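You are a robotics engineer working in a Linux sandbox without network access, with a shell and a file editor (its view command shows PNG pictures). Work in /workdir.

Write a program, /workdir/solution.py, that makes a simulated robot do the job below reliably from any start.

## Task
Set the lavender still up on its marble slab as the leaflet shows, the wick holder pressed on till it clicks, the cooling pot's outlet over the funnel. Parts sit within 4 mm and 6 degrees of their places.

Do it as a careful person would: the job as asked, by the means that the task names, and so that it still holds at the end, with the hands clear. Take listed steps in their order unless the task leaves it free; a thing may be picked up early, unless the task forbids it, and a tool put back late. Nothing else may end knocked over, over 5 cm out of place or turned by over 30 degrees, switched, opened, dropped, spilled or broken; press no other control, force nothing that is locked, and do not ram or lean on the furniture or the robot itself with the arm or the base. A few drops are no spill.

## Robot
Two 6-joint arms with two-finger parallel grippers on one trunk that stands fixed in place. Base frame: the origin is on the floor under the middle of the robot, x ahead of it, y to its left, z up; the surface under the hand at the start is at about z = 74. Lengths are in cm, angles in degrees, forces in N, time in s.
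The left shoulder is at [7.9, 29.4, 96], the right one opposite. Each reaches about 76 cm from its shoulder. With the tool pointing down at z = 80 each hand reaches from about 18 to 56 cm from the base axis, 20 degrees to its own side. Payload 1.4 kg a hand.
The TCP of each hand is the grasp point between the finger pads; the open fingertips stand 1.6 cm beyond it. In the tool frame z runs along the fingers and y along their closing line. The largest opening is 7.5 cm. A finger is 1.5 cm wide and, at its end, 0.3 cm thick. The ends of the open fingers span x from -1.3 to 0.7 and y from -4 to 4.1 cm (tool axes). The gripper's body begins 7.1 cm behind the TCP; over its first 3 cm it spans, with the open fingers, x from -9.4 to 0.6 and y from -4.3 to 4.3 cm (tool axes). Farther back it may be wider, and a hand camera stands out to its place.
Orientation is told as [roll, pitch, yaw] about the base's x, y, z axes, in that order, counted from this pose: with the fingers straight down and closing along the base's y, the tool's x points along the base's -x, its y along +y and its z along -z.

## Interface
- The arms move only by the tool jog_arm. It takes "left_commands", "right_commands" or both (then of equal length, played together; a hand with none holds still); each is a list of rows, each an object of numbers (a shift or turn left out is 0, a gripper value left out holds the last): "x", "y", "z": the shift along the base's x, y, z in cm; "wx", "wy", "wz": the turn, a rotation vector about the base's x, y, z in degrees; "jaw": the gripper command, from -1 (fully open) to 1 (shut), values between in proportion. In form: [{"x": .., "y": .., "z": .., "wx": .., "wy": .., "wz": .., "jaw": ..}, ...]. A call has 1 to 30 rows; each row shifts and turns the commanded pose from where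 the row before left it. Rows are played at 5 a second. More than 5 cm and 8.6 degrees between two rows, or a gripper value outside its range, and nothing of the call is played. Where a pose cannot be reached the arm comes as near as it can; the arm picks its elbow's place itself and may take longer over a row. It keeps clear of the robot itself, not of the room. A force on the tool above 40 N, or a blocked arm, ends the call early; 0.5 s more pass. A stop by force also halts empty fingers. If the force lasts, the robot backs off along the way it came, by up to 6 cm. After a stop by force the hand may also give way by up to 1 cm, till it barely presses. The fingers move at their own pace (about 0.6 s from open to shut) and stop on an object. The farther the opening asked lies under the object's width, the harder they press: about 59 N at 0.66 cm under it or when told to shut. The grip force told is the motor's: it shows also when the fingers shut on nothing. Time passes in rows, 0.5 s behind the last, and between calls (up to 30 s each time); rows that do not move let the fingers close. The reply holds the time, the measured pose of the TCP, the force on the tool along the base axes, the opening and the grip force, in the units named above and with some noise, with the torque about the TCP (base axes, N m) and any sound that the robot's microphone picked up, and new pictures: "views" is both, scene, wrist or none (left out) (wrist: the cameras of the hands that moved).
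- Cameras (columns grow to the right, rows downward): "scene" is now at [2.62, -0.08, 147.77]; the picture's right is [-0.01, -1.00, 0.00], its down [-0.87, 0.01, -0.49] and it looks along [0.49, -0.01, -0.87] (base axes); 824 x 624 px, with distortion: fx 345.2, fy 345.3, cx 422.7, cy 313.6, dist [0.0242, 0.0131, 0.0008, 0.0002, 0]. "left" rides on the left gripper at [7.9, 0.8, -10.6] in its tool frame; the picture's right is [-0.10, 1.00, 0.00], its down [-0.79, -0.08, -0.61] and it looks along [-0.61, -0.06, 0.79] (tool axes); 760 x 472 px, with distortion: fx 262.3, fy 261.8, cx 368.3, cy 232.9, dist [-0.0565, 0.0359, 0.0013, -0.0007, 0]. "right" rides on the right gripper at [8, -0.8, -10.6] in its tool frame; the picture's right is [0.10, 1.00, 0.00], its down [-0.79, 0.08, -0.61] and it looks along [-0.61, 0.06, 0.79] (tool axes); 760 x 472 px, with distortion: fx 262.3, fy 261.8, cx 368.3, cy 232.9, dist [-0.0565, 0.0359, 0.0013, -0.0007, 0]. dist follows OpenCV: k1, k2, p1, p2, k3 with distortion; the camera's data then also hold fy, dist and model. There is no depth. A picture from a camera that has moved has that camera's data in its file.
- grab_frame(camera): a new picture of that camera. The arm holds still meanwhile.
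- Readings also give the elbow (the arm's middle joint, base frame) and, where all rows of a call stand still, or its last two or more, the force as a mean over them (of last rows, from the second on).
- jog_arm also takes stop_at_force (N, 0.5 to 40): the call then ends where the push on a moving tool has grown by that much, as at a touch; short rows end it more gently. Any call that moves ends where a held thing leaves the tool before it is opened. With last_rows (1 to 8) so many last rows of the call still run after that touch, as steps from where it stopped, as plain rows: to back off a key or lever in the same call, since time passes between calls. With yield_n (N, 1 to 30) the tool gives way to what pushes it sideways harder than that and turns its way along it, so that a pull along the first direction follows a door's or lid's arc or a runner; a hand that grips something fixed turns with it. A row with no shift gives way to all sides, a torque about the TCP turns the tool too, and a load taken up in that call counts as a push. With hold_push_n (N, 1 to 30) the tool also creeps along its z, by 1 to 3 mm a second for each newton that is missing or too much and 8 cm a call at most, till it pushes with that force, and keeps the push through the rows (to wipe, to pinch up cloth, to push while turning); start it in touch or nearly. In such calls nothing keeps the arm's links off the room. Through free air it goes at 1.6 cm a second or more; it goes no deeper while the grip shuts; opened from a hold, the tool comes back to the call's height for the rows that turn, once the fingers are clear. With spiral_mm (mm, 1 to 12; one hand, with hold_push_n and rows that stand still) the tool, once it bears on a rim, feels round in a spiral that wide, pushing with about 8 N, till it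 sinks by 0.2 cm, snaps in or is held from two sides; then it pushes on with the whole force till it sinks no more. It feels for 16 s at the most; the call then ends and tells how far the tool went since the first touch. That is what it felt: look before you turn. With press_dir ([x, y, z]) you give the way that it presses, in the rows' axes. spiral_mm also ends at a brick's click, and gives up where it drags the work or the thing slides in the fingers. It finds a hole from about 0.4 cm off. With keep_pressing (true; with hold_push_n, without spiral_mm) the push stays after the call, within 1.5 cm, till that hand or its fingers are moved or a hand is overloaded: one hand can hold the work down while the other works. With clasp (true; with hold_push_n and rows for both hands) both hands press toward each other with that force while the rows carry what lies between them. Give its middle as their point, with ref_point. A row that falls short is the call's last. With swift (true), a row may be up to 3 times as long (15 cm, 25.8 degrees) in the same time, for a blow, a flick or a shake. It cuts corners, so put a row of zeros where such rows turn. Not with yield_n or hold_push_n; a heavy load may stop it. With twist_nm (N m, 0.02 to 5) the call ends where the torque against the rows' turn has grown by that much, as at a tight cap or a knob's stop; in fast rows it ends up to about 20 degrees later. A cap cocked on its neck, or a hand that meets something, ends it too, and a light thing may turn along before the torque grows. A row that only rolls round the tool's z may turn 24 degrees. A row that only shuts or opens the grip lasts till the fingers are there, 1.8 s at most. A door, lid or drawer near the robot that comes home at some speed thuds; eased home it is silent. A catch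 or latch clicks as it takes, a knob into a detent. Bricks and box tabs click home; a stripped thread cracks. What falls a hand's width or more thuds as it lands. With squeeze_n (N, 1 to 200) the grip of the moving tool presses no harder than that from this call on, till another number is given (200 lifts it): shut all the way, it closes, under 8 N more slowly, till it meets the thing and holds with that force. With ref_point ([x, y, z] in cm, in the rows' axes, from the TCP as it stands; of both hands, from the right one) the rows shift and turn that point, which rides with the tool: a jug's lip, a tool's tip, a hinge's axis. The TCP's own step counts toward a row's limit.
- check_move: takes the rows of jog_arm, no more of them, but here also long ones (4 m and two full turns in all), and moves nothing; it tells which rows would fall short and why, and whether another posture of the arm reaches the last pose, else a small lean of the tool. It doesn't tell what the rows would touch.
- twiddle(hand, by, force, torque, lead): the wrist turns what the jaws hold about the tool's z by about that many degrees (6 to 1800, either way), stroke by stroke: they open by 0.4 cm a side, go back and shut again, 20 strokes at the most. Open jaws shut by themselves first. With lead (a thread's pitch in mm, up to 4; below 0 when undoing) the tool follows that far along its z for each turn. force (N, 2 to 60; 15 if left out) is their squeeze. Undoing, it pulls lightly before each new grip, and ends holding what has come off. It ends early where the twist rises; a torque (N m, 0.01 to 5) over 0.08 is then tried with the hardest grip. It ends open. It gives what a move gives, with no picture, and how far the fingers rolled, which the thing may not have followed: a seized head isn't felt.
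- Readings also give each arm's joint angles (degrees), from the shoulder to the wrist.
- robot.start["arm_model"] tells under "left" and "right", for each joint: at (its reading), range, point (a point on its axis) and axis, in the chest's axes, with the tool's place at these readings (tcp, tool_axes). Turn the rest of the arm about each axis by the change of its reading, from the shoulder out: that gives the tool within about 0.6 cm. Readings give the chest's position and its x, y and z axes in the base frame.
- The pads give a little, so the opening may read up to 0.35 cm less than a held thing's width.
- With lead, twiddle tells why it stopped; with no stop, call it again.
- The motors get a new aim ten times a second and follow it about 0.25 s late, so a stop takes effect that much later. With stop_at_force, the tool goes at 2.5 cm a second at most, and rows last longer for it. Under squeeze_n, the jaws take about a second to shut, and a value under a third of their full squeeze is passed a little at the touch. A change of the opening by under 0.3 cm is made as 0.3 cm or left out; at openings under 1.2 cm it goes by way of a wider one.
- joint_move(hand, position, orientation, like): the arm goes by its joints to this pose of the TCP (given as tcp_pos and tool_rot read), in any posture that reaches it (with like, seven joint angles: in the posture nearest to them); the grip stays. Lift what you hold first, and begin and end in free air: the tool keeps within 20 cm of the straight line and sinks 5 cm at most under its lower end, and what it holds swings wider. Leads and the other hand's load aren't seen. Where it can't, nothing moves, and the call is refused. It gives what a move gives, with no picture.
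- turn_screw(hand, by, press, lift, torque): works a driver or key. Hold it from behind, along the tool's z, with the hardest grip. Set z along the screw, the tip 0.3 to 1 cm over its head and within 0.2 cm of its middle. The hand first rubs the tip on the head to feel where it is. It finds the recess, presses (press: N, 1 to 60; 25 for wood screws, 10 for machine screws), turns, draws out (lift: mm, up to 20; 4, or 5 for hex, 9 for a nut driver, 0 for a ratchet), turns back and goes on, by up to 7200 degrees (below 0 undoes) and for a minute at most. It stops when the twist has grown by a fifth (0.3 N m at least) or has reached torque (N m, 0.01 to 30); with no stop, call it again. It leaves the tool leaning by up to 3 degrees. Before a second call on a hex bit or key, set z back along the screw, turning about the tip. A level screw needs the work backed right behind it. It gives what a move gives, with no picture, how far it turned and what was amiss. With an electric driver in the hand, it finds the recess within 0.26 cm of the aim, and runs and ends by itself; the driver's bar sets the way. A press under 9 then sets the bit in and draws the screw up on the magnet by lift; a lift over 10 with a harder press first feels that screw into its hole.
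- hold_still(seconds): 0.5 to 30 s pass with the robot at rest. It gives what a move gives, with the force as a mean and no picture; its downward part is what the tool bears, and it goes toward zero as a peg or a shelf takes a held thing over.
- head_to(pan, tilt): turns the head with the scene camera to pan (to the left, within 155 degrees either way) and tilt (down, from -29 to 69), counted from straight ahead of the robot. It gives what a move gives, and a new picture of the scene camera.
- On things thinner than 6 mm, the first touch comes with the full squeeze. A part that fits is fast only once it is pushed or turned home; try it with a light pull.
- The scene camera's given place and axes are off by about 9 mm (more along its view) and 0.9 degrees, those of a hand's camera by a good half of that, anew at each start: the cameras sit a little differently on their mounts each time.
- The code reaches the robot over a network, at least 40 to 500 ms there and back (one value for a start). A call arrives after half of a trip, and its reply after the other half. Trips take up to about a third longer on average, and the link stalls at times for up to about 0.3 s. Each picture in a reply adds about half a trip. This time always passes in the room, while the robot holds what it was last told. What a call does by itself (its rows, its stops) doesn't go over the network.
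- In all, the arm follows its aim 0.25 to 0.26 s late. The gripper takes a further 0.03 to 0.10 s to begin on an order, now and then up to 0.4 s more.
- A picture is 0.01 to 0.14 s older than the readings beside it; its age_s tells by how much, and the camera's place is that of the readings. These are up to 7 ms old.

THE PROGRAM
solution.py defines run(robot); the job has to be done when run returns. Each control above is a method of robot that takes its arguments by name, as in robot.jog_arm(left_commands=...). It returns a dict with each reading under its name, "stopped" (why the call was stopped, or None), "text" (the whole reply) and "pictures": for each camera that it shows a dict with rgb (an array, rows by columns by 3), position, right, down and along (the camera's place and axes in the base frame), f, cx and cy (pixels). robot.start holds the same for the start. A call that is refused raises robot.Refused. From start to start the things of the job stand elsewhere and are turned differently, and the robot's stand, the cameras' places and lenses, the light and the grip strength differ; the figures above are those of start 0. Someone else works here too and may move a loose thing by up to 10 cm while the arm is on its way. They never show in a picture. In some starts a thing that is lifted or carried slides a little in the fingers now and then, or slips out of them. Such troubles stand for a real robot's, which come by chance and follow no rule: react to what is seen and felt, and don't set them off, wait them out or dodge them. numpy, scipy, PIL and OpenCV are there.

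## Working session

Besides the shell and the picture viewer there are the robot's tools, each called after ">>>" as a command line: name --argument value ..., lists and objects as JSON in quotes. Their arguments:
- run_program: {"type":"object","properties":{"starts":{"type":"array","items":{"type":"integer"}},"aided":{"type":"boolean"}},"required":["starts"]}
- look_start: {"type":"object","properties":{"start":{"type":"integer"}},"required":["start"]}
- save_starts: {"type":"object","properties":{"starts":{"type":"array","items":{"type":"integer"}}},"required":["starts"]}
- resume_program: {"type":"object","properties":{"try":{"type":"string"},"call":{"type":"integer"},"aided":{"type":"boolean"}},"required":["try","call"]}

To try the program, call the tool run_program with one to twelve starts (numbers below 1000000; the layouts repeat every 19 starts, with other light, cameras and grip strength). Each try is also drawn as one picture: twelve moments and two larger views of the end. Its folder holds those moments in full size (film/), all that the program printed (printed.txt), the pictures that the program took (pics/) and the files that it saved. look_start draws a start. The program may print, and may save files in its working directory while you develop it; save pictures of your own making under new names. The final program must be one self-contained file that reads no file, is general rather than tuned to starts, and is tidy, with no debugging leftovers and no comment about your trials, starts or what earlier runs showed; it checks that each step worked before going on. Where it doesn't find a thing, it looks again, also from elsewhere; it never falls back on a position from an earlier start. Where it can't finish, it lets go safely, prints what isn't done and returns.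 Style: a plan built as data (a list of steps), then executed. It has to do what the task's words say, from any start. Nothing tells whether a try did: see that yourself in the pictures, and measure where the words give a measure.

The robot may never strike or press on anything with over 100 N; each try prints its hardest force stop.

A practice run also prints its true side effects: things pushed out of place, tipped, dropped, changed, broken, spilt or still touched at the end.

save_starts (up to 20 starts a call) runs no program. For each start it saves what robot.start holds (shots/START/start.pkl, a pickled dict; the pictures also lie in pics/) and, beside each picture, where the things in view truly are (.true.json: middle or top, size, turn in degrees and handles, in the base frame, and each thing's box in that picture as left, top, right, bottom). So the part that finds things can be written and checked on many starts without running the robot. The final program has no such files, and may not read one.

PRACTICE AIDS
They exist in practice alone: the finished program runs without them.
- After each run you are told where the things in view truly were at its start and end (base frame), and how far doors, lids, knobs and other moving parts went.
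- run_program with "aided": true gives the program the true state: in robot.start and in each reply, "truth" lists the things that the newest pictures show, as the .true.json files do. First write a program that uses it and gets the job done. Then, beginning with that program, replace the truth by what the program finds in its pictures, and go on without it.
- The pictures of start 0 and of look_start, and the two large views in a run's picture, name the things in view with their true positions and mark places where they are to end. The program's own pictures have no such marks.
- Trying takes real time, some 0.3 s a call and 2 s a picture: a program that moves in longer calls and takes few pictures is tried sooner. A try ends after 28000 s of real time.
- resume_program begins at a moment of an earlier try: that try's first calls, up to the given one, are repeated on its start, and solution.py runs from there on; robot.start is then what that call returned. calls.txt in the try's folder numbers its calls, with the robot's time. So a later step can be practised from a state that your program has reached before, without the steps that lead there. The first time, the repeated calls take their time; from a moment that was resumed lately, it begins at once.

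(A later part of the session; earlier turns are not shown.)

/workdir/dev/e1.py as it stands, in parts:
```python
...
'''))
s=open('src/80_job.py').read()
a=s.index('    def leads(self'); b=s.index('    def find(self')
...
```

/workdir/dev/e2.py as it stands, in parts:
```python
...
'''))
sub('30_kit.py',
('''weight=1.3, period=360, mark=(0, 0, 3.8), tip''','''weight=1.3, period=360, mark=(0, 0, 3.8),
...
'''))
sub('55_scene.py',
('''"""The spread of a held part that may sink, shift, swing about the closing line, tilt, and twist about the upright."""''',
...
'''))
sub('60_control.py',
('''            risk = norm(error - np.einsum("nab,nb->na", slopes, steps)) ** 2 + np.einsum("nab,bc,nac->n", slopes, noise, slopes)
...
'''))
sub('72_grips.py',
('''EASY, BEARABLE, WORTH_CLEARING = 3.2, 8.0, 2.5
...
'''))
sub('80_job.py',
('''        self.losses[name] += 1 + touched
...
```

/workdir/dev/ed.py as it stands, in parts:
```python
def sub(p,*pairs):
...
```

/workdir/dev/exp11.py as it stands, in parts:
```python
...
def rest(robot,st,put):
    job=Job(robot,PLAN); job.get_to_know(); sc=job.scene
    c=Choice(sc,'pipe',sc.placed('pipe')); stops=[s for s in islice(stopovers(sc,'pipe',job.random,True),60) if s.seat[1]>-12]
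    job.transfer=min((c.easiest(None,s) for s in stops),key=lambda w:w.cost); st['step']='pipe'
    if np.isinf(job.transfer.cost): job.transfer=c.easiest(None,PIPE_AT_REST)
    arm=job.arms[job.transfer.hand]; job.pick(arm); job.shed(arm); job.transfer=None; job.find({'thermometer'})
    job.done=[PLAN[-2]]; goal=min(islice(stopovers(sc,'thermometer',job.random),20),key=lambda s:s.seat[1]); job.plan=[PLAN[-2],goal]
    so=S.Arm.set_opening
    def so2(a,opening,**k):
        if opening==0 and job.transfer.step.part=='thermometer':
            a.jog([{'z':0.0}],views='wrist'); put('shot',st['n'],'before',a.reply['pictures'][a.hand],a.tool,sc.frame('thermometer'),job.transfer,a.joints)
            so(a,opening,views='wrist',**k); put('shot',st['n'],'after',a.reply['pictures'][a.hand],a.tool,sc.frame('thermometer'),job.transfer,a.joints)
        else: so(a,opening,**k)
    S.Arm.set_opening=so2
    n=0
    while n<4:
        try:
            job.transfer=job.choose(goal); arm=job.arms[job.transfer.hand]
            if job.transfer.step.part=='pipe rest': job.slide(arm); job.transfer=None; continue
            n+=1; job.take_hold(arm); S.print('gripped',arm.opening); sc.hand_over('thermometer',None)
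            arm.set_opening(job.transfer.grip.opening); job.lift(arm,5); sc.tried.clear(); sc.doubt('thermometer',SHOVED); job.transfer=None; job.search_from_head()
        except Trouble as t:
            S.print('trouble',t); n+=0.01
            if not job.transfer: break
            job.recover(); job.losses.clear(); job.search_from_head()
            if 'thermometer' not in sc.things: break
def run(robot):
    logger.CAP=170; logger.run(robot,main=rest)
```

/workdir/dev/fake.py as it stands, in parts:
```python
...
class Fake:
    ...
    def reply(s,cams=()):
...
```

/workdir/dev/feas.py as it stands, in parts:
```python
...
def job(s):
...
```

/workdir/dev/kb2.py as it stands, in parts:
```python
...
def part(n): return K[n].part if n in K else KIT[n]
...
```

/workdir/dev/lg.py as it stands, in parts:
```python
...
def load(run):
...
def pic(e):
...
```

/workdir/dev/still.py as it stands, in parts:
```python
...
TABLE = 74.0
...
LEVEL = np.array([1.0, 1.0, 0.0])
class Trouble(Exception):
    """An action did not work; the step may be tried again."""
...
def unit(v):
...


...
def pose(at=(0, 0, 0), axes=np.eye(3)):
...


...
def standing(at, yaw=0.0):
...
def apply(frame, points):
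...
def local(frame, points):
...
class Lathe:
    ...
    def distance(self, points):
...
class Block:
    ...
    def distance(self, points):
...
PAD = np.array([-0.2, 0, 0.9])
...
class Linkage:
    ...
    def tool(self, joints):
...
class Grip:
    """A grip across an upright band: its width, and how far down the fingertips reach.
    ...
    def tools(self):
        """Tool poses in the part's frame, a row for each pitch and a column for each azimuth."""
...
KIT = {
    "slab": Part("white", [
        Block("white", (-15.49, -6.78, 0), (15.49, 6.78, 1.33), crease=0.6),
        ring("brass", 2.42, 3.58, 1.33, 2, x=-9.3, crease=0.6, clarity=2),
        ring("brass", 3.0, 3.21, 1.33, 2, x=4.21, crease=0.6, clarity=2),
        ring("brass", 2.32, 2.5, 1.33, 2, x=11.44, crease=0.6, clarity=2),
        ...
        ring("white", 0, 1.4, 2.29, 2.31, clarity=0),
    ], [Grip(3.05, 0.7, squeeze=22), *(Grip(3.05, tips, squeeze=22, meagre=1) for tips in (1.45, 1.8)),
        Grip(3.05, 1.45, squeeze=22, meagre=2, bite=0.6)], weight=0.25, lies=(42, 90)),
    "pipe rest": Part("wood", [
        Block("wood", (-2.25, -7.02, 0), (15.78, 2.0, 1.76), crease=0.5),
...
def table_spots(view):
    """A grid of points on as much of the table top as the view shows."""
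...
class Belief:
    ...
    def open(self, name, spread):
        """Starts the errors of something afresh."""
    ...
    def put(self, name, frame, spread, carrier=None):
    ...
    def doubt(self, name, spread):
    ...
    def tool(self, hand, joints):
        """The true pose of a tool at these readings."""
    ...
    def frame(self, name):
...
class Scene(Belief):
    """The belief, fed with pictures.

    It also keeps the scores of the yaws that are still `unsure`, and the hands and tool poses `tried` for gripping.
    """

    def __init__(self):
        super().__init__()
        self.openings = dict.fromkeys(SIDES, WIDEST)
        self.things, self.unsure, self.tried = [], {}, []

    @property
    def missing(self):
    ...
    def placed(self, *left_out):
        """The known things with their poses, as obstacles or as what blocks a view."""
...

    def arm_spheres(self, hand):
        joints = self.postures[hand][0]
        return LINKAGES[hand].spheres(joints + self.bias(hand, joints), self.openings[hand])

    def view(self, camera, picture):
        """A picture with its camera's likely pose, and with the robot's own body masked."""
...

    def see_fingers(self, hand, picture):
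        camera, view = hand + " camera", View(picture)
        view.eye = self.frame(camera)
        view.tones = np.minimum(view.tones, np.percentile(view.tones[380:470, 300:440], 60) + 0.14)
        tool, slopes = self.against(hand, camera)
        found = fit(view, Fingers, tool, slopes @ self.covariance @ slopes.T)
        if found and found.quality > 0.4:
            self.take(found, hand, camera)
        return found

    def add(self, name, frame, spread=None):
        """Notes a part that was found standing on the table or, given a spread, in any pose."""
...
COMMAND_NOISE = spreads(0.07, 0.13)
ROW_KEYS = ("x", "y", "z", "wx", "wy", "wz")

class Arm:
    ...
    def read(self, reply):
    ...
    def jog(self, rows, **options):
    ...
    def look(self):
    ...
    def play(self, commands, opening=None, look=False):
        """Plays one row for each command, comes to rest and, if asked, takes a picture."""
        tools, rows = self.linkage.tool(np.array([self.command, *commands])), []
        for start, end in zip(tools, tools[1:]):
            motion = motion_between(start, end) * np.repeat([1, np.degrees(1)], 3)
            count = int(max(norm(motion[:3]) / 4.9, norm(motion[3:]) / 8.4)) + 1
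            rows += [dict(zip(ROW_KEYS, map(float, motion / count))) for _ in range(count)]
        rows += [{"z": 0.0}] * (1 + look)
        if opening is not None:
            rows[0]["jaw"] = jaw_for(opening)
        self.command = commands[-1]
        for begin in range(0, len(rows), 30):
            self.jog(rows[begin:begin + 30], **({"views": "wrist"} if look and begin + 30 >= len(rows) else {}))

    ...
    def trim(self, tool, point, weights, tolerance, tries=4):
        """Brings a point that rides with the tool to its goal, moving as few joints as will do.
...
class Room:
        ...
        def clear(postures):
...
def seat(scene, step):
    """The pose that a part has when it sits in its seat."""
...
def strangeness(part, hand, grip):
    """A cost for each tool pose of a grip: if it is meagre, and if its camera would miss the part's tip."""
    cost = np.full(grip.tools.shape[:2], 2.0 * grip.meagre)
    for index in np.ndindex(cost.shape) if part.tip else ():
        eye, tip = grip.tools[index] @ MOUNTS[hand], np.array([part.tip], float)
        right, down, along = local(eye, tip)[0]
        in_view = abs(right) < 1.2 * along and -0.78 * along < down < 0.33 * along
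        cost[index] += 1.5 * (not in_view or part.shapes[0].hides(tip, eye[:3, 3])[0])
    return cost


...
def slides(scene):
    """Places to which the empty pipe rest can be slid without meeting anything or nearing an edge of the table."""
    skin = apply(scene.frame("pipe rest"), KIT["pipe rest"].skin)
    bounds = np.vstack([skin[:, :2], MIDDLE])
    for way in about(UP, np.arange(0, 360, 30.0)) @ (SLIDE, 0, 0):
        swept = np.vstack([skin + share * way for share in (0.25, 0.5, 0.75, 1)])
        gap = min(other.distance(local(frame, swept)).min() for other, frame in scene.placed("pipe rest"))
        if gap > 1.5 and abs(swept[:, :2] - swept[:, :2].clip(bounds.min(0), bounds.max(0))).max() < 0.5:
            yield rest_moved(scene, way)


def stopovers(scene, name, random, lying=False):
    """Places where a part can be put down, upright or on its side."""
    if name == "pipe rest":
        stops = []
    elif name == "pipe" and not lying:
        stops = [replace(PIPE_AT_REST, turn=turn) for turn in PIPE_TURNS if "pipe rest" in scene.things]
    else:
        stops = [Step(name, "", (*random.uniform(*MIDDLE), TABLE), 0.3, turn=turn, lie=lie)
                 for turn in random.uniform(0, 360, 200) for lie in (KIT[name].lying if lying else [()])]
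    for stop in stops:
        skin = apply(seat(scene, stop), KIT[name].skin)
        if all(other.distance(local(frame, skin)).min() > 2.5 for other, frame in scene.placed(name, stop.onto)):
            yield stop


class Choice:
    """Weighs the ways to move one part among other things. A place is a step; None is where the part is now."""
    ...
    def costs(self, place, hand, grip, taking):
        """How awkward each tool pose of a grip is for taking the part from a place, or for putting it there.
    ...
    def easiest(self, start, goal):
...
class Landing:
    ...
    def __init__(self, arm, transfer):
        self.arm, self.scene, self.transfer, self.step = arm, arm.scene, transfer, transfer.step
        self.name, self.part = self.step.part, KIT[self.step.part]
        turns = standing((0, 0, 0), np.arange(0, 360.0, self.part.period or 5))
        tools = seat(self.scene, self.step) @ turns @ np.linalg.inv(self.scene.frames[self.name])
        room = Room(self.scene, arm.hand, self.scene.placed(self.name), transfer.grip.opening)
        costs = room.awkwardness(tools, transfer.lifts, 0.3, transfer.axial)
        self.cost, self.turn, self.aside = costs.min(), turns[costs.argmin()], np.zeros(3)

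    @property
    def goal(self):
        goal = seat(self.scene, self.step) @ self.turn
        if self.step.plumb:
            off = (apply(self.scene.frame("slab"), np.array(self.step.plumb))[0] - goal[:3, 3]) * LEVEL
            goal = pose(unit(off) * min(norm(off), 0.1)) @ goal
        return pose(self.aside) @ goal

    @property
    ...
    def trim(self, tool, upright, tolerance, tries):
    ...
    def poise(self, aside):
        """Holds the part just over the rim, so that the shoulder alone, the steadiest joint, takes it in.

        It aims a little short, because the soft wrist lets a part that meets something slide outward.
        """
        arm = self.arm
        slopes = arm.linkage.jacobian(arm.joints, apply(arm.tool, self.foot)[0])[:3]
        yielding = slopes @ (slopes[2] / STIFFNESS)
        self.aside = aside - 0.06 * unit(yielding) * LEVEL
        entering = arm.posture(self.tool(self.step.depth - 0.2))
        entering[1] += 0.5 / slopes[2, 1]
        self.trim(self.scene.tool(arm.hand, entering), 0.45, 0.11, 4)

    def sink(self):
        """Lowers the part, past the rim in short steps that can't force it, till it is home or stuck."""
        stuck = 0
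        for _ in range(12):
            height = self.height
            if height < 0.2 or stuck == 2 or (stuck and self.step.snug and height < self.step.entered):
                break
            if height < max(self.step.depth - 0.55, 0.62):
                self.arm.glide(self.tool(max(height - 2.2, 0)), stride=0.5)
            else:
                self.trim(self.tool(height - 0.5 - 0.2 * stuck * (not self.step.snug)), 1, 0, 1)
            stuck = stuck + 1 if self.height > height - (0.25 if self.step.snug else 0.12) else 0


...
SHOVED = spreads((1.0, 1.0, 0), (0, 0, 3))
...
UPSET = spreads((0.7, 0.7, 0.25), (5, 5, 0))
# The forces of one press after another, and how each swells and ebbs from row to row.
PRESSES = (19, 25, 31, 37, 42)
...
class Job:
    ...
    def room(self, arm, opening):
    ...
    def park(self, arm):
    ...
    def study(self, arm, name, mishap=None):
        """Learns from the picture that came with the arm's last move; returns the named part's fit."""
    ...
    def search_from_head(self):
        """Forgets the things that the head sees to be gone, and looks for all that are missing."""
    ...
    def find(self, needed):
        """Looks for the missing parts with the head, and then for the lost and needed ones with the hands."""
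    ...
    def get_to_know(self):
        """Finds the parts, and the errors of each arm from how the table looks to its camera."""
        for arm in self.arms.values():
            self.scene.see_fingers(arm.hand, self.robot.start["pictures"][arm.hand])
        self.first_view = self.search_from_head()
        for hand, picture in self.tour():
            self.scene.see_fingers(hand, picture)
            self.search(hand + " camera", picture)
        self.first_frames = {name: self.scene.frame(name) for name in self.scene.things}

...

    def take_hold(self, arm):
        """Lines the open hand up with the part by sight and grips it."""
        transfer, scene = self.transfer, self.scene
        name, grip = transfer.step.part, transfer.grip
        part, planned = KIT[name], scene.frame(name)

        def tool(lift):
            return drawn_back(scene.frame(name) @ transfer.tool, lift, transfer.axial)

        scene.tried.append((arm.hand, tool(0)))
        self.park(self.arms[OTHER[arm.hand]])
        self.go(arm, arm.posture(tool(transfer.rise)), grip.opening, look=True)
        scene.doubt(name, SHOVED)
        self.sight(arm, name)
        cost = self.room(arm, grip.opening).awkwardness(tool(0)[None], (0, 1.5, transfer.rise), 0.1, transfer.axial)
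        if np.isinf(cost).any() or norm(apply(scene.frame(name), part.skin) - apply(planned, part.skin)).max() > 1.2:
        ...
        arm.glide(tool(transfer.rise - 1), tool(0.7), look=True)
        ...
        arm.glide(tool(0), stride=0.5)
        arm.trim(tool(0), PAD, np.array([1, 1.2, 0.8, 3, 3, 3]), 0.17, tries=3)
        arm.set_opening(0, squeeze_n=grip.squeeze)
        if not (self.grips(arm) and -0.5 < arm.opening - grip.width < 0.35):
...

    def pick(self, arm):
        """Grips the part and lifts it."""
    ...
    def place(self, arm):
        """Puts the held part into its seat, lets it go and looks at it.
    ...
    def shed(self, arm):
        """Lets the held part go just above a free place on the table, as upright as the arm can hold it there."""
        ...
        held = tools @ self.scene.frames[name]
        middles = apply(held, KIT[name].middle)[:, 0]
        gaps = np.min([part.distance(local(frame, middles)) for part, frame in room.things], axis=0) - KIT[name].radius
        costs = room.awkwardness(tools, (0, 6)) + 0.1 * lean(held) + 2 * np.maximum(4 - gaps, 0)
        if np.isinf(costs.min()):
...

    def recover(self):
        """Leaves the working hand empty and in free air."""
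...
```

View /workdir/pics/a.png

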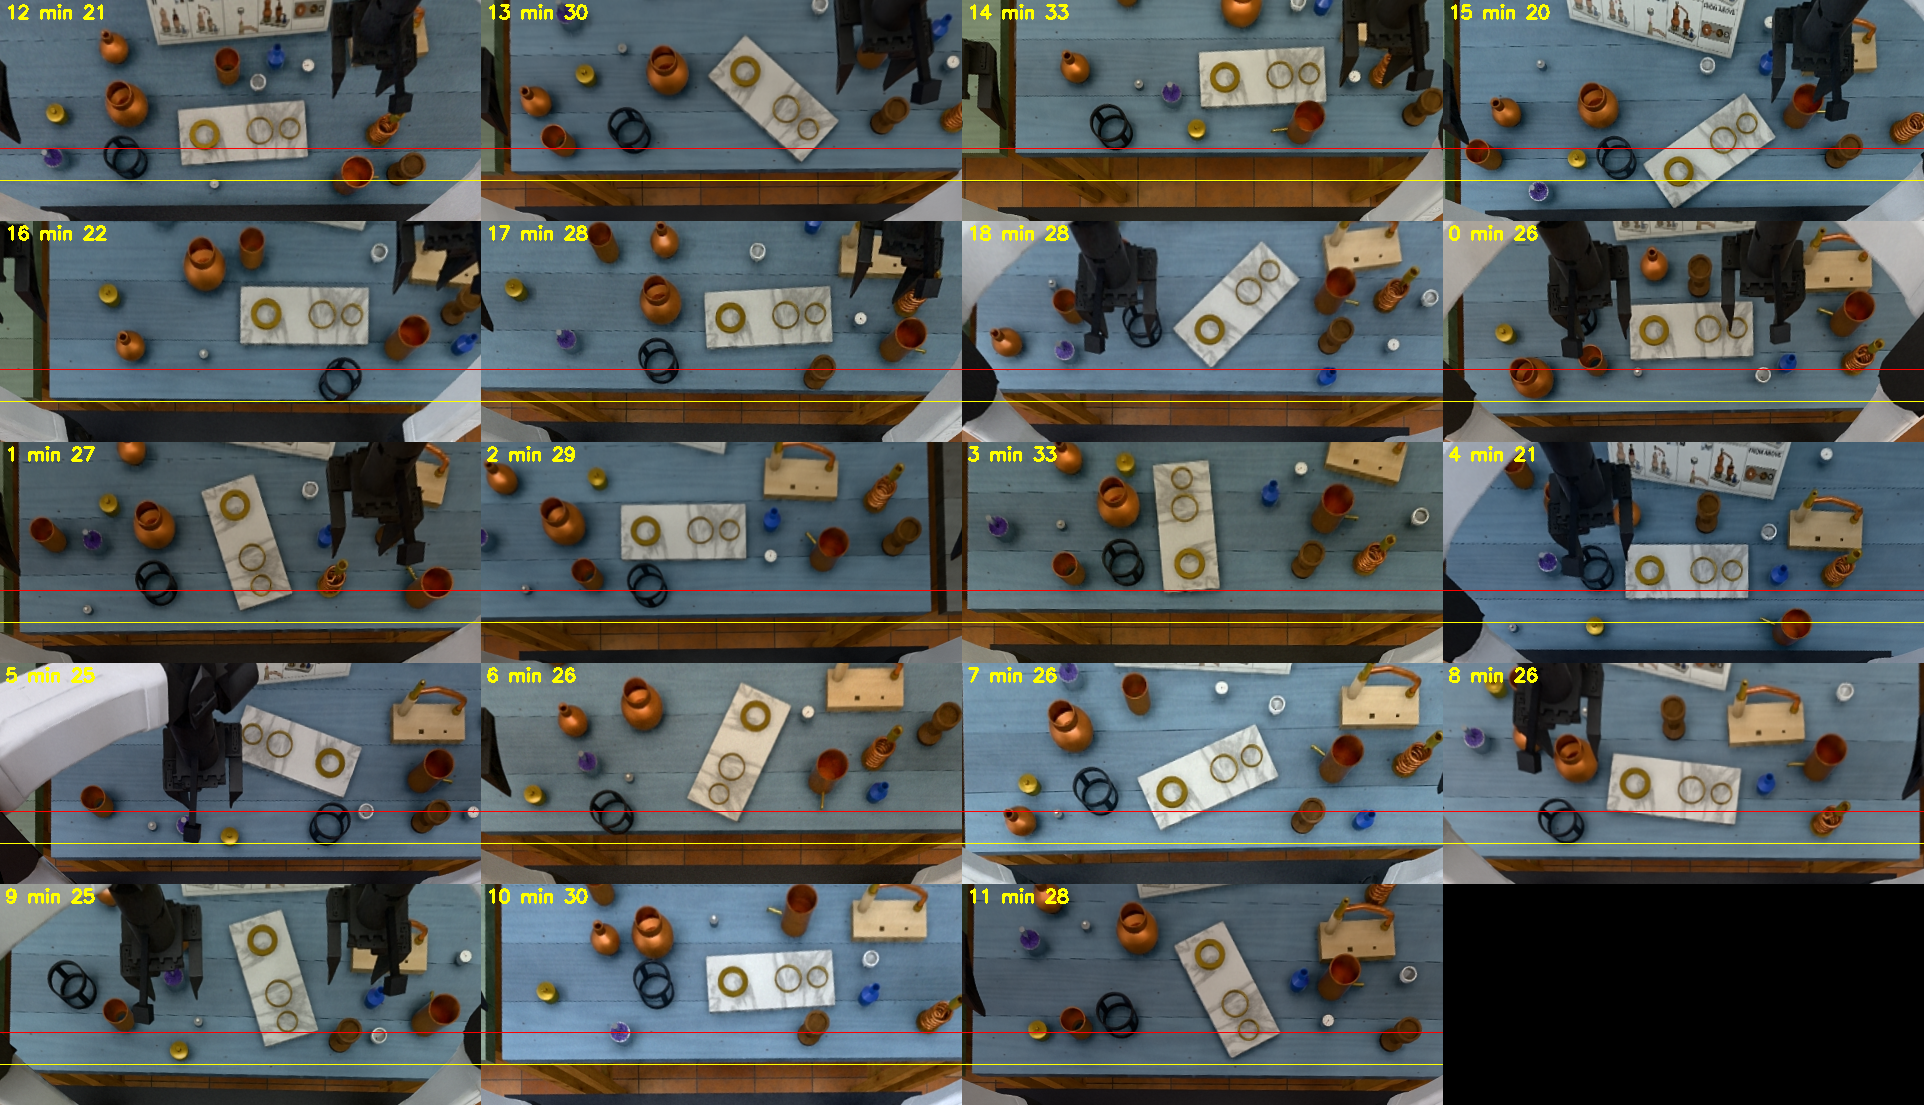

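```bash
cd /workdir/dev; export OMP_NUM_THREADS=1 OPENBLAS_NUM_THREADS=1; python - <<'E'
from ed import sub
sub('55_scene.py',
("""    It also keeps the scores of the yaws that are still `unsure`, and the hands and tool poses `tried` for gripping.
""","""    It also keeps the scores of the yaws that are still `unsure`, the hands and tool poses `tried` for gripping,
    and the x of the table's near `edge`.
"""),
("""        self.things, self.unsure, self.tried = [], {}, []
""","""        self.things, self.unsure, self.tried, self.edge = [], {}, [], 33.0
"""),
("""    def arm_spheres(self, hand):
""","""    def clearance(self, points, *left_out):
        \"\"\"How far points are from the other things, and from a strip along the table's near edge.\"\"\"
        gaps = [part.distance(local(frame, points)) for part, frame in self.placed(*left_out)]
        return np.min([points[:, 0] - self.edge - 2.5, *gaps], axis=0)

    def arm_spheres(self, hand):
"""),
("""    def see_fingers(self, hand, picture):
""","""    def see_edge(self, view):
        spots = table_spots(view)
        self.edge = max(spots[abs(spots[:, 1] - y) < 3, 0].min(initial=self.edge) for y in (-30, 0, 30))

    def see_fingers(self, hand, picture):
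"""))
sub('72_grips.py',
("""        gap = min(other.distance(local(frame, swept)).min() for other, frame in scene.placed("pipe rest"))
""","""        gap = scene.clearance(swept, "pipe rest").min()
"""),
("""        skin = apply(seat(scene, stop), KIT[name].skin)
        if all(other.distance(local(frame, skin)).min() > 2.5 for other, frame in scene.placed(name, stop.onto)):
""","""        if scene.clearance(apply(seat(scene, stop), KIT[name].skin), name, stop.onto).min() > 2.5:
"""),
("""    cost = np.full(grip.tools.shape[:2], 2.0 * grip.meagre)
""","""    cost = np.full(grip.tools.shape[:2], grip.meagre * (grip.meagre + 1.0))
"""),
("""        self.cost, self.turn, self.aside = costs.min(), turns[costs.argmin()], np.zeros(3)
""","""        self.cost, self.turn = costs.min(), turns[costs.argmin()]
        self.aside = self.short = np.zeros(3)
"""),
("""        return pose(self.aside) @ goal
""","""        return pose(self.aside - self.short) @ goal
"""),
("""        It aims a little short, because the soft wrist lets a part that meets something slide outward.
""","""        Till it is in, it aims a little short, because the soft wrist lets a part that meets something slide outward.
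"""),
("""        self.aside = aside - 0.06 * unit(yielding) * LEVEL
""","""        self.aside, self.short = aside, 0.06 * unit(yielding) * LEVEL
"""),
("""            if height < max(self.step.depth - 0.55, 0.62):
""","""            if height < max(self.step.depth - 0.55, 0.62):
                self.short = np.zeros(3)
"""))
sub('30_kit.py',
("""    ], [Grip(3.05, 0.7, squeeze=22), *(Grip(3.05, tips, squeeze=22, meagre=1) for tips in (1.45, 1.8)),
        Grip(3.05, 1.45, squeeze=22, meagre=2, bite=0.6)], weight=0.25, lies=(42, 90)),
""","""    ], [Grip(3.05, tips, squeeze=22, meagre=meagre) for meagre, tips in enumerate((0.7, 1.45, 1.45, 1.6))],
        weight=0.25, lies=(42, 90)),
"""))
sub('60_control.py',
("""        \"\"\"Plays one row for each command, comes to rest and, if asked, takes a picture.\"\"\"
""","""        \"\"\"Plays one row for each command, comes to rest (a stretched arm takes longer) and may take a picture.\"\"\"
"""),
("""        rows += [{"z": 0.0}] * (1 + look)
""","""        rows += [{"z": 0.0}] * (1 + look + 5 * int(commands[-1][2] < STRETCHED))
"""),
("""ROW_KEYS = (""","""STRETCHED = 38.0
ROW_KEYS = ("""))
sub('80_job.py',
("""        self.first_view = self.search_from_head()
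""","""        self.first_view = self.search_from_head()
        self.scene.see_edge(self.first_view)
"""),
("""        arm.trim(tool(0), PAD, np.array([1, 1.2, 0.8, 3, 3, 3]), 0.17, tries=3)
        arm.set_opening""","""        self.line_up(arm, tool)
        arm.set_opening"""),
("""    def take_hold(self, arm):
""","""    def line_up(self, arm, tool):
        \"\"\"Trims the open hand about the part; for a meagre grip, till a picture shows that the fingertips are right.\"\"\"
        name = self.transfer.step.part
        error = arm.trim(tool(0), PAD, GRIP_WEIGHTS, 0.17, tries=3)
        if self.transfer.grip.meagre:
            for _ in range(3):
                arm.look()
                self.study(arm, name)
                before, error = arm.joints, arm.trim(tool(0), PAD, GRIP_WEIGHTS, 0.17, tries=2)
                if error < 0.25 and abs(arm.joints - before).max() == 0:
                    break
            if error > 0.45:
                raise Trouble(f"the hand does not line up with the {name}")

    def take_hold(self, arm):
"""),
("""# The forces of one press""","""# How much the errors of a hand's place and turn count when it closes on a part.
GRIP_WEIGHTS = np.array([1, 1.2, 0.8, 3, 3, 3])
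# The forces of one press"""),
("""        middles = apply(held, KIT[name].middle)[:, 0]
        gaps = np.min([part.distance(local(frame, middles)) for part, frame in room.things], axis=0) - KIT[name].radius
""","""        gaps = self.scene.clearance(apply(held, KIT[name].middle)[:, 0], name) - KIT[name].radius
"""))
E
./build.sh; awk 'length>120' still.py; grep -n "bite" still.py | head
python - <<'E'
from lg import *
for run in sorted(glob.glob('/workdir/runs/044_*'))[:11]:
    for e in load(run.split('/')[-1]):
        if e[0]=='see' and e[3]=='head':
            sc=pickle.loads(e[5]); sc.edge=33.; v=sc.view('head',pic(e)); sc.see_edge(v); print(run[-3:],int(run[-3:])%19,round(sc.edge,1)); break
E
cat fake.py | head -60
```

```text
443:    The fingers lean against the band's axis within the range of `pitches`, pass it by their `bite`
453:    bite: float = 2.0
468:        excess = np.maximum((inward[..., None, :] @ axes @ (FINGERTIP - pad).T).max(-1) - self.bite, 0)
477:        return [around] * (not self.meagre) + [replace(around, meagre=1, bite=0.45)]
104 9 22.8
105 10 28.4
106 11 23.5
107 12 20.0
108 13 27.0
109 14 31.9
110 15 20.0
111 16 20.7
112 17 27.7
113 18 27.0
114 0 22.1
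"""offline stand-in: friction model, mocked vision"""
from feas import *
import feas, time, traceback
PIC={k:{a:b for a,b in p.items()} for k,p in pickle.load(open('../shots/0/start.pkl','rb'))['pictures'].items()}
class Fake:
    class Refused(Exception): pass
    def __init__(s,seed):
        s.rng=r=np.random.default_rng(seed); s.W=frames(L[seed%19]); st=pickle.load(open(f'../shots/{seed%19}/start.pkl','rb'))
        s.q={h:np.delete(st[h+'_joint angles'],2) for h in SIDES}; s.cmd={h:LINKAGES[h].tool(s.q[h]) for h in SIDES}; s.off={h:np.clip(r.normal(0,1.8,6),-4,4) for h in SIDES}
        s.mount={h:nudged(MOUNTS[h],r.normal(0,[.3]*3+[.003]*3)) for h in SIDES}; s.w={h:7.5 for h in SIDES}; s.held={h:None for h in SIDES}; s.t=0; s.pics=0; s.calls=0; s.low=(9,''); s.notes=[]; s.drops=list(r.choice([p.part for p in PLAN],int(os.environ.get('DROPS',0)),replace=False))+os.environ.get('DROP','').split(',')
        s.head=View(PIC['scene']).eye; s.true_head=nudged(s.head,r.normal(0,[.5]*3+[.008]*3)); s.start=s.reply(SIDES)
    def tool(s,h): return LINKAGES[h].tool(s.q[h]+s.off[h])
    def reply(s,cams=()):
        s.calls+=1; s.t+=.7; R={'stopped':None,'text':'','time':s.t,'pictures':{}}
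        for h in SIDES:
            T=LINKAGES[h].tool(s.q[h]); R[h+'_tcp_pos']=T[:3,3].round(2); R[h+'_tool_rot']=Rotation.from_matrix(T[:3,:3]@POINTING_DOWN).as_euler('xyz',degrees=True).round(1); R[h+'_gripper_width']=s.w[h]
            if s.held[h]: s.W[s.held[h][0]]=s.tool(h)@s.held[h][1]
        for c in cams: s.pics+=1; R['pictures'][c]=dict(PIC[c],true=(s.true_head if c=='scene' else s.tool(c)@s.mount[c],dict(s.W),None if c=='scene' else s.tool(c)))
        return R
    def head_to(s,pan,tilt): return s.reply(['scene'])
    def hold_still(s,seconds): return s.reply()
    def joint_move(s,hand,position,orientation,like):
        s.cmd[hand]=pose(position,Rotation.from_euler('xyz',orientation,degrees=True).as_matrix()@POINTING_DOWN); return s.reply()
    def jog_arm(s,left_commands=None,right_commands=None,views=None,hold_push_n=None,**k):
        h='left' if left_commands else 'right'; rows=left_commands or right_commands; assert 1<=len(rows)<=30; lk=LINKAGES[h]; M=lk.weight_moments(s.q[h]); jit=s.rng.normal(0,JITTER); path=[]
        for r in rows:
            m=np.array([r.get(a,0) for a in ROW_KEYS]); assert norm(m[:3])<=5 and norm(m[3:])<=8.6; s.cmd[h]=nudged(s.cmd[h],m*np.repeat([1,np.pi/180],3)); c=lk.solve(s.cmd[h]); M=lk.weight_moments(c); c=c-SAG_PER_MOMENT*M; band=FRICTION_LAG+LAG_PER_MOMENT*abs(M)+jit; s.t+=.2
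            if s.held[h] and np.isfinite(c).all(): c=c-KIT[s.held[h][0]].weight*np.degrees(lk.jacobian(c,apply(s.tool(h)@s.held[h][1],KIT[s.held[h][0]].middle)[0])[2])/100/STIFFNESS
            assert np.isfinite(c).all()
            s.q[h]=np.clip(s.q[h],c-band,c+band); path.append(s.q[h]+s.off[h])
            if 'jaw' in r: s.jaw(h,(1-r['jaw'])*3.75)
            if s.held[h] and s.held[h][0] in s.drops and (s.tool(h)@s.held[h][1])[2,3]>s.W[s.held[h][0]][2,3]+3:
                n=s.held[h][0]; s.drops.remove(n); s.held[h]=None; s.w[h]=0; s.cmd={a:LINKAGES[a].tool(s.q[a]) for a in SIDES}
                if n=='pipe' or s.rng.random()<float(os.environ.get('FALL',.8)):
                    for k in range(500):
                        F=standing(np.r_[apply(s.W[n],KIT[n].mark)[0,:2]+s.rng.normal(0,1.5+k/25,2),74],s.rng.uniform(0,360))@KIT[n].resting(*KIT[n].lying[s.rng.integers(len(KIT[n].lying))])
                        if all(KIT[m].distance(local(G,apply(F,KIT[n].skin))).min()>0 for m,G in s.W.items() if m!=n): s.W[n]=F; break
                R=s.reply(); R['stopped']='left the tool'; return R
        hd=s.held[h]; sc=S.Scene(); room=Room(sc,h,[(KIT[n],F) for n,F in s.W.items() if not(hd and n==hd[0])],s.w[h],other_posture=s.q[OTHER[h]]); g=room.gaps(np.array(path))[1]
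        if g.min()<s.low[0]: s.low=(round(g.min(),2),np.unravel_index(g.argmin(),g.shape)[1].item(),s.now)
        if hold_push_n and hd: s.q[h]=lk.solve(raised(s.tool(h),s.W['burner'][2,3]+2.4-(s.tool(h)@hd[1])[2,3]))-s.off[h]; R=s.reply([h] if views else ()); R['text']='sound: a click'; return R
        return s.reply([h] if views else ())
    def jaw(s,h,w):
        T=s.tool(h); s.t+=.5
        if w<.1 and not s.held[h]:
            for n,F in s.W.items():
                for g in KIT[n].grips:
                    p=local(F,apply(T,PAD+[0,-g.beside,0]))[0]
                    if norm(p[:2])<.6 and abs(p[2]-g.tips-1.1)<.9:
                        rel=np.linalg.inv(T)@F; rel[1,3]-=local(T,apply(F,np.array([0,0,p[2]])))[0,1]+g.beside; s.held[h]=(n,rel); s.w[h]=g.width-.1; return
        if s.held[h]:
            if w<s.w[h]: return
            n=s.held[h][0]; F=T@s.held[h][1]; s.held[h]=None; z=74; e=None
            for st in PLAN+[PIPE_AT_REST]:
                a=apply(s.W[st.onto],np.array(st.seat))[0]
                if st.part==n and norm(a-F[:3,3])<1.5: z=a[2]; e=F[:3,3]-a
            if e is None or norm(e[:2])>.2 or abs(e[2])>.3: s.notes.append(f'{n}:{e if e is None else e.round(2)}')
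            s.W[n]=standing((*F[:2,3],z),heading(F[:3,0])) if lean(F)<20 else raised(F,74-apply(F,KIT[n].skin)[:,2].min())
        s.w[h]=w
    now=''
```

```bash
cd /workdir/dev; export OMP_NUM_THREADS=1 OPENBLAS_NUM_THREADS=1; python - <<'E'
import re
s=open('src/80_job.py').read()
a=s.index("    def line_up("); b=s.index("    def take_hold(")
s=s[:a]+'''    def line_up(self, arm, tool):
        """Trims the open hand about the part; for a meagre grip, till a picture shows that the tips are right."""
        for tolerance in (0.2, 0.25, 0.3, 0.45):
            arm.trim(tool(0), PAD, GRIP_WEIGHTS, 0.17, tries=3)
            if not self.transfer.grip.meagre:
                return
            arm.look()
            self.study(arm, self.transfer.step.part)
            if arm.trim(tool(0), PAD, GRIP_WEIGHTS, tolerance, tries=0) < tolerance:
                return
        raise Trouble(f"the hand does not line up with the {self.transfer.step.part}")

'''+s[b:]
open('src/80_job.py','w').write(s)
s=open('exp11.py').read()
s=s.replace("    c=Choice(sc,'pipe',","""    c=Choice(sc,'funnel',sc.placed('funnel')); stops=[s for s in islice(stopovers(sc,'funnel',job.random),80) if s.seat[1]>-8 or s.seat[0]<39]
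    job.transfer=min((c.easiest(None,s) for s in stops[:12]),key=lambda w:w.cost); st['step']='funnel'; arm=job.arms[job.transfer.hand]
    try: job.pick(arm); job.place(arm); job.transfer=None
    except Trouble as t: S.print('trouble',t); job.recover()
    c=Choice(sc,'pipe',""")
s=s.replace("job.pick(arm); job.shed(arm); job.transfer=None; job.find({'thermometer'})","job.pick(arm); job.shed(arm); job.transfer=None; job.lost.clear(); sc.add('pipe',standing((40,0,TABLE-60)))")
s=s.replace("while n<4:","while n<3:").replace("logger.CAP=170","logger.CAP=135")
s=s.replace("a.jog([{'z':0.0}],views='wrist'); put('shot',st['n'],'before',a.reply['pictures'][a.hand],a.tool,sc.frame('thermometer'),job.transfer,a.joints)\n","pass\n")
s=s.replace("sc.doubt('thermometer',SHOVED); job.transfer=None; job.search_from_head()","sc.doubt('thermometer',SHOVED); job.transfer=None; job.park(arm)")
s=s.replace("job.recover(); job.losses.clear(); job.search_from_head()\n            if 'thermometer' not in sc.things: break","job.recover(); job.losses.clear()\n            if 'thermometer' not in sc.things: job.search_from_head()\n            if 'thermometer' not in sc.things: break")
open('exp11.py','w').write(s)
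E
./build.sh; awk 'length>120' still.py; cat exp11.py; tail -25 fake.py; time STOP=14 python fake.py 10 2>&1 | tail -12
```

```text
"""practice: clear the way to the far thermometer, then grip it several times"""
import os,re,logger,numpy as np, still as S
from still import *
def rest(robot,st,put):
    job=Job(robot,PLAN); job.get_to_know(); sc=job.scene
    c=Choice(sc,'funnel',sc.placed('funnel')); stops=[s for s in islice(stopovers(sc,'funnel',job.random),80) if s.seat[1]>-8 or s.seat[0]<39]
    job.transfer=min((c.easiest(None,s) for s in stops[:12]),key=lambda w:w.cost); st['step']='funnel'; arm=job.arms[job.transfer.hand]
    try: job.pick(arm); job.place(arm); job.transfer=None
    except Trouble as t: S.print('trouble',t); job.recover()
    c=Choice(sc,'pipe',sc.placed('pipe')); stops=[s for s in islice(stopovers(sc,'pipe',job.random,True),60) if s.seat[1]>-12]
    job.transfer=min((c.easiest(None,s) for s in stops),key=lambda w:w.cost); st['step']='pipe'
    if np.isinf(job.transfer.cost): job.transfer=c.easiest(None,PIPE_AT_REST)
    arm=job.arms[job.transfer.hand]; job.pick(arm); job.shed(arm); job.transfer=None; job.lost.clear(); sc.add('pipe',standing((40,0,TABLE-60)))
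    job.done=[PLAN[-2]]; goal=min(islice(stopovers(sc,'thermometer',job.random),20),key=lambda s:s.seat[1]); job.plan=[PLAN[-2],goal]
    so=S.Arm.set_opening
    def so2(a,opening,**k):
        if opening==0 and job.transfer.step.part=='thermometer':
            pass
            so(a,opening,views='wrist',**k); put('shot',st['n'],'after',a.reply['pictures'][a.hand],a.tool,sc.frame('thermometer'),job.transfer,a.joints)
        else: so(a,opening,**k)
    S.Arm.set_opening=so2
    n=0
    while n<3:
        try:
            job.transfer=job.choose(goal); arm=job.arms[job.transfer.hand]
            if job.transfer.step.part=='pipe rest': job.slide(arm); job.transfer=None; continue
            n+=1; job.take_hold(arm); S.print('gripped',arm.opening); sc.hand_over('thermometer',None)
            arm.set_opening(job.transfer.grip.opening); job.lift(arm,5); sc.tried.clear(); sc.doubt('thermometer',SHOVED); job.transfer=None; job.park(arm)
        except Trouble as t:
            S.print('trouble',t); n+=0.01
            if not job.transfer: break
            job.recover(); job.losses.clear()
            if 'thermometer' not in sc.things: job.search_from_head()
            if 'thermometer' not in sc.things: break
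def run(robot):
    logger.CAP=135; logger.run(robot,main=rest)
    def spy2(scene,name,*a):
        t0=time.time(); t=cl(scene,name,*a); out.append(f'<{t.step.part} {np.round(t.step.seat[:2])} {t.hand[0]} {t.cost:.1f} {time.time()-t0:.0f}s>' if t else f'<- {time.time()-t0:.0f}s>'); return t
    S.clearing=spy2; skip=int(os.environ.get('SKIP',0)); gk=S.Job.get_to_know
    for st in PLAN[:skip]:
        G=R.W[st.onto]@pose(st.seat); G[:3,:3]=R.W['slab'][:3,:3]; R.W[st.part]=G
    def gk2(job):
        gk(job); sc=job.scene
        for st in PLAN[:skip]:
            sc.lose(st.part); sc.add(st.part,sc.frame('slab')@np.linalg.inv(R.W['slab'])@R.W[st.part],spreads(.3,.5)); sc.unsure.pop(st.part,None); job.done.append(st)
    def gk3(job): gk2(job); R.low=(9,"")
    S.Job.get_to_know=gk3
    S.next_transfer=spy; S.print=lambda *a:out.append('['+' '.join(map(str,a))+']')
    place=S.Job.place; sd=S.Job.set_down; sheds=list(R.rng.choice([p.part for p in PLAN],int(os.environ.get('SHEDS',0)),replace=False))
    def place2(job,arm):
        if job.held(arm) in sheds: sheds.remove(job.held(arm)); job.carry(arm); raise Trouble('practice')
        place(job,arm)
    S.Job.place=place2; S.Job.set_down=S.Job.shed if sheds else sd
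    if os.environ.get('STOP'): S.PLAN=PLAN[:int(os.environ['STOP'])]
    try: S.run(R)
    except Exception: out.append(traceback.format_exc())
    S.clearing=cl; S.Job.get_to_know=gk; S.next_transfer=nt; S.Job.place=place; S.Job.set_down=sd
    return f'{seed} '+' '.join(out)+f' | sim {R.t:.0f} calls {R.calls} pics {R.pics} cpu {time.time()-t0:.0f} low {R.low} {R.notes}'
if __name__=='__main__':
    with Pool(2) as p:
        for r in p.imap(one,[int(a) for a in sys.argv[1:]]): print(r,flush=True)
10 bul25 wi*l42 wir25 trl25 bol35 col47 sir42 dol42 flr15 fur15 per15 po*r50(4) po*l15 por25 cor35 pir47 thr60(16) <pipe rest [ 52. -43.] r 2.0 3s> thr56(9) <- 0s> pir42 [The still is set up.] | sim 634 calls 328 pics 139 cpu 123 low (np.float64(0.02), 39, 'pipe') ['burner:[ 0.23  0.19 -0.01]', 'wick holder:None', 'wick holder:[-0.45 -0.3  -0.12]', 'boiler:[-0.28  0.13 -0.12]', 'sieve:[-0.16 -0.23 -0.36]', 'pot:None', 'pot:None', 'pot:[-0.24 -0.08 -0.32]', 'pipe:[-0.07 -0.33 -0.09]', 'pipe rest:None', 'pipe rest:None']
real	2m3.726s
user	2m3.260s
sys	0m0.405s
```

```bash
cd /workdir/dev; printf "import sys; sys.path.insert(0,'/workdir/dev')\nfrom exp11 import run\n" > ../solution.py; grep -n "fallen_grips" -A5 src/10_geometry.py | head -12
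```

```text
267:    own axis; then its `spare_grips` join the others as its `fallen_grips`. The more `gloss` it has,
268-    the less its size in a picture tells about its distance.
269-    """
270-
271-    def __init__(self, paint, shapes, grips=(), weight=0.0, period=0, feet=((0, 0, 0),), mark=None, tip=None,
272-                 lies=(90,), spin=0, gloss=1.0, spare_grips=()):
--
275:        self.fallen_grips = [form for grip in (*grips, *spare_grips) for form in grip.anyhow()]
276-        self.lying = sorted(set(product(lies, (spin, -spin))))
277-        self.skin = np.vstack([apply(shape.frame, shape.skin(1.5)) for shape in shapes])
278-        self.height = self.skin[:, 2].max()
279-        self.middle = (self.skin.min(0) + self.skin.max(0)) / 2
```

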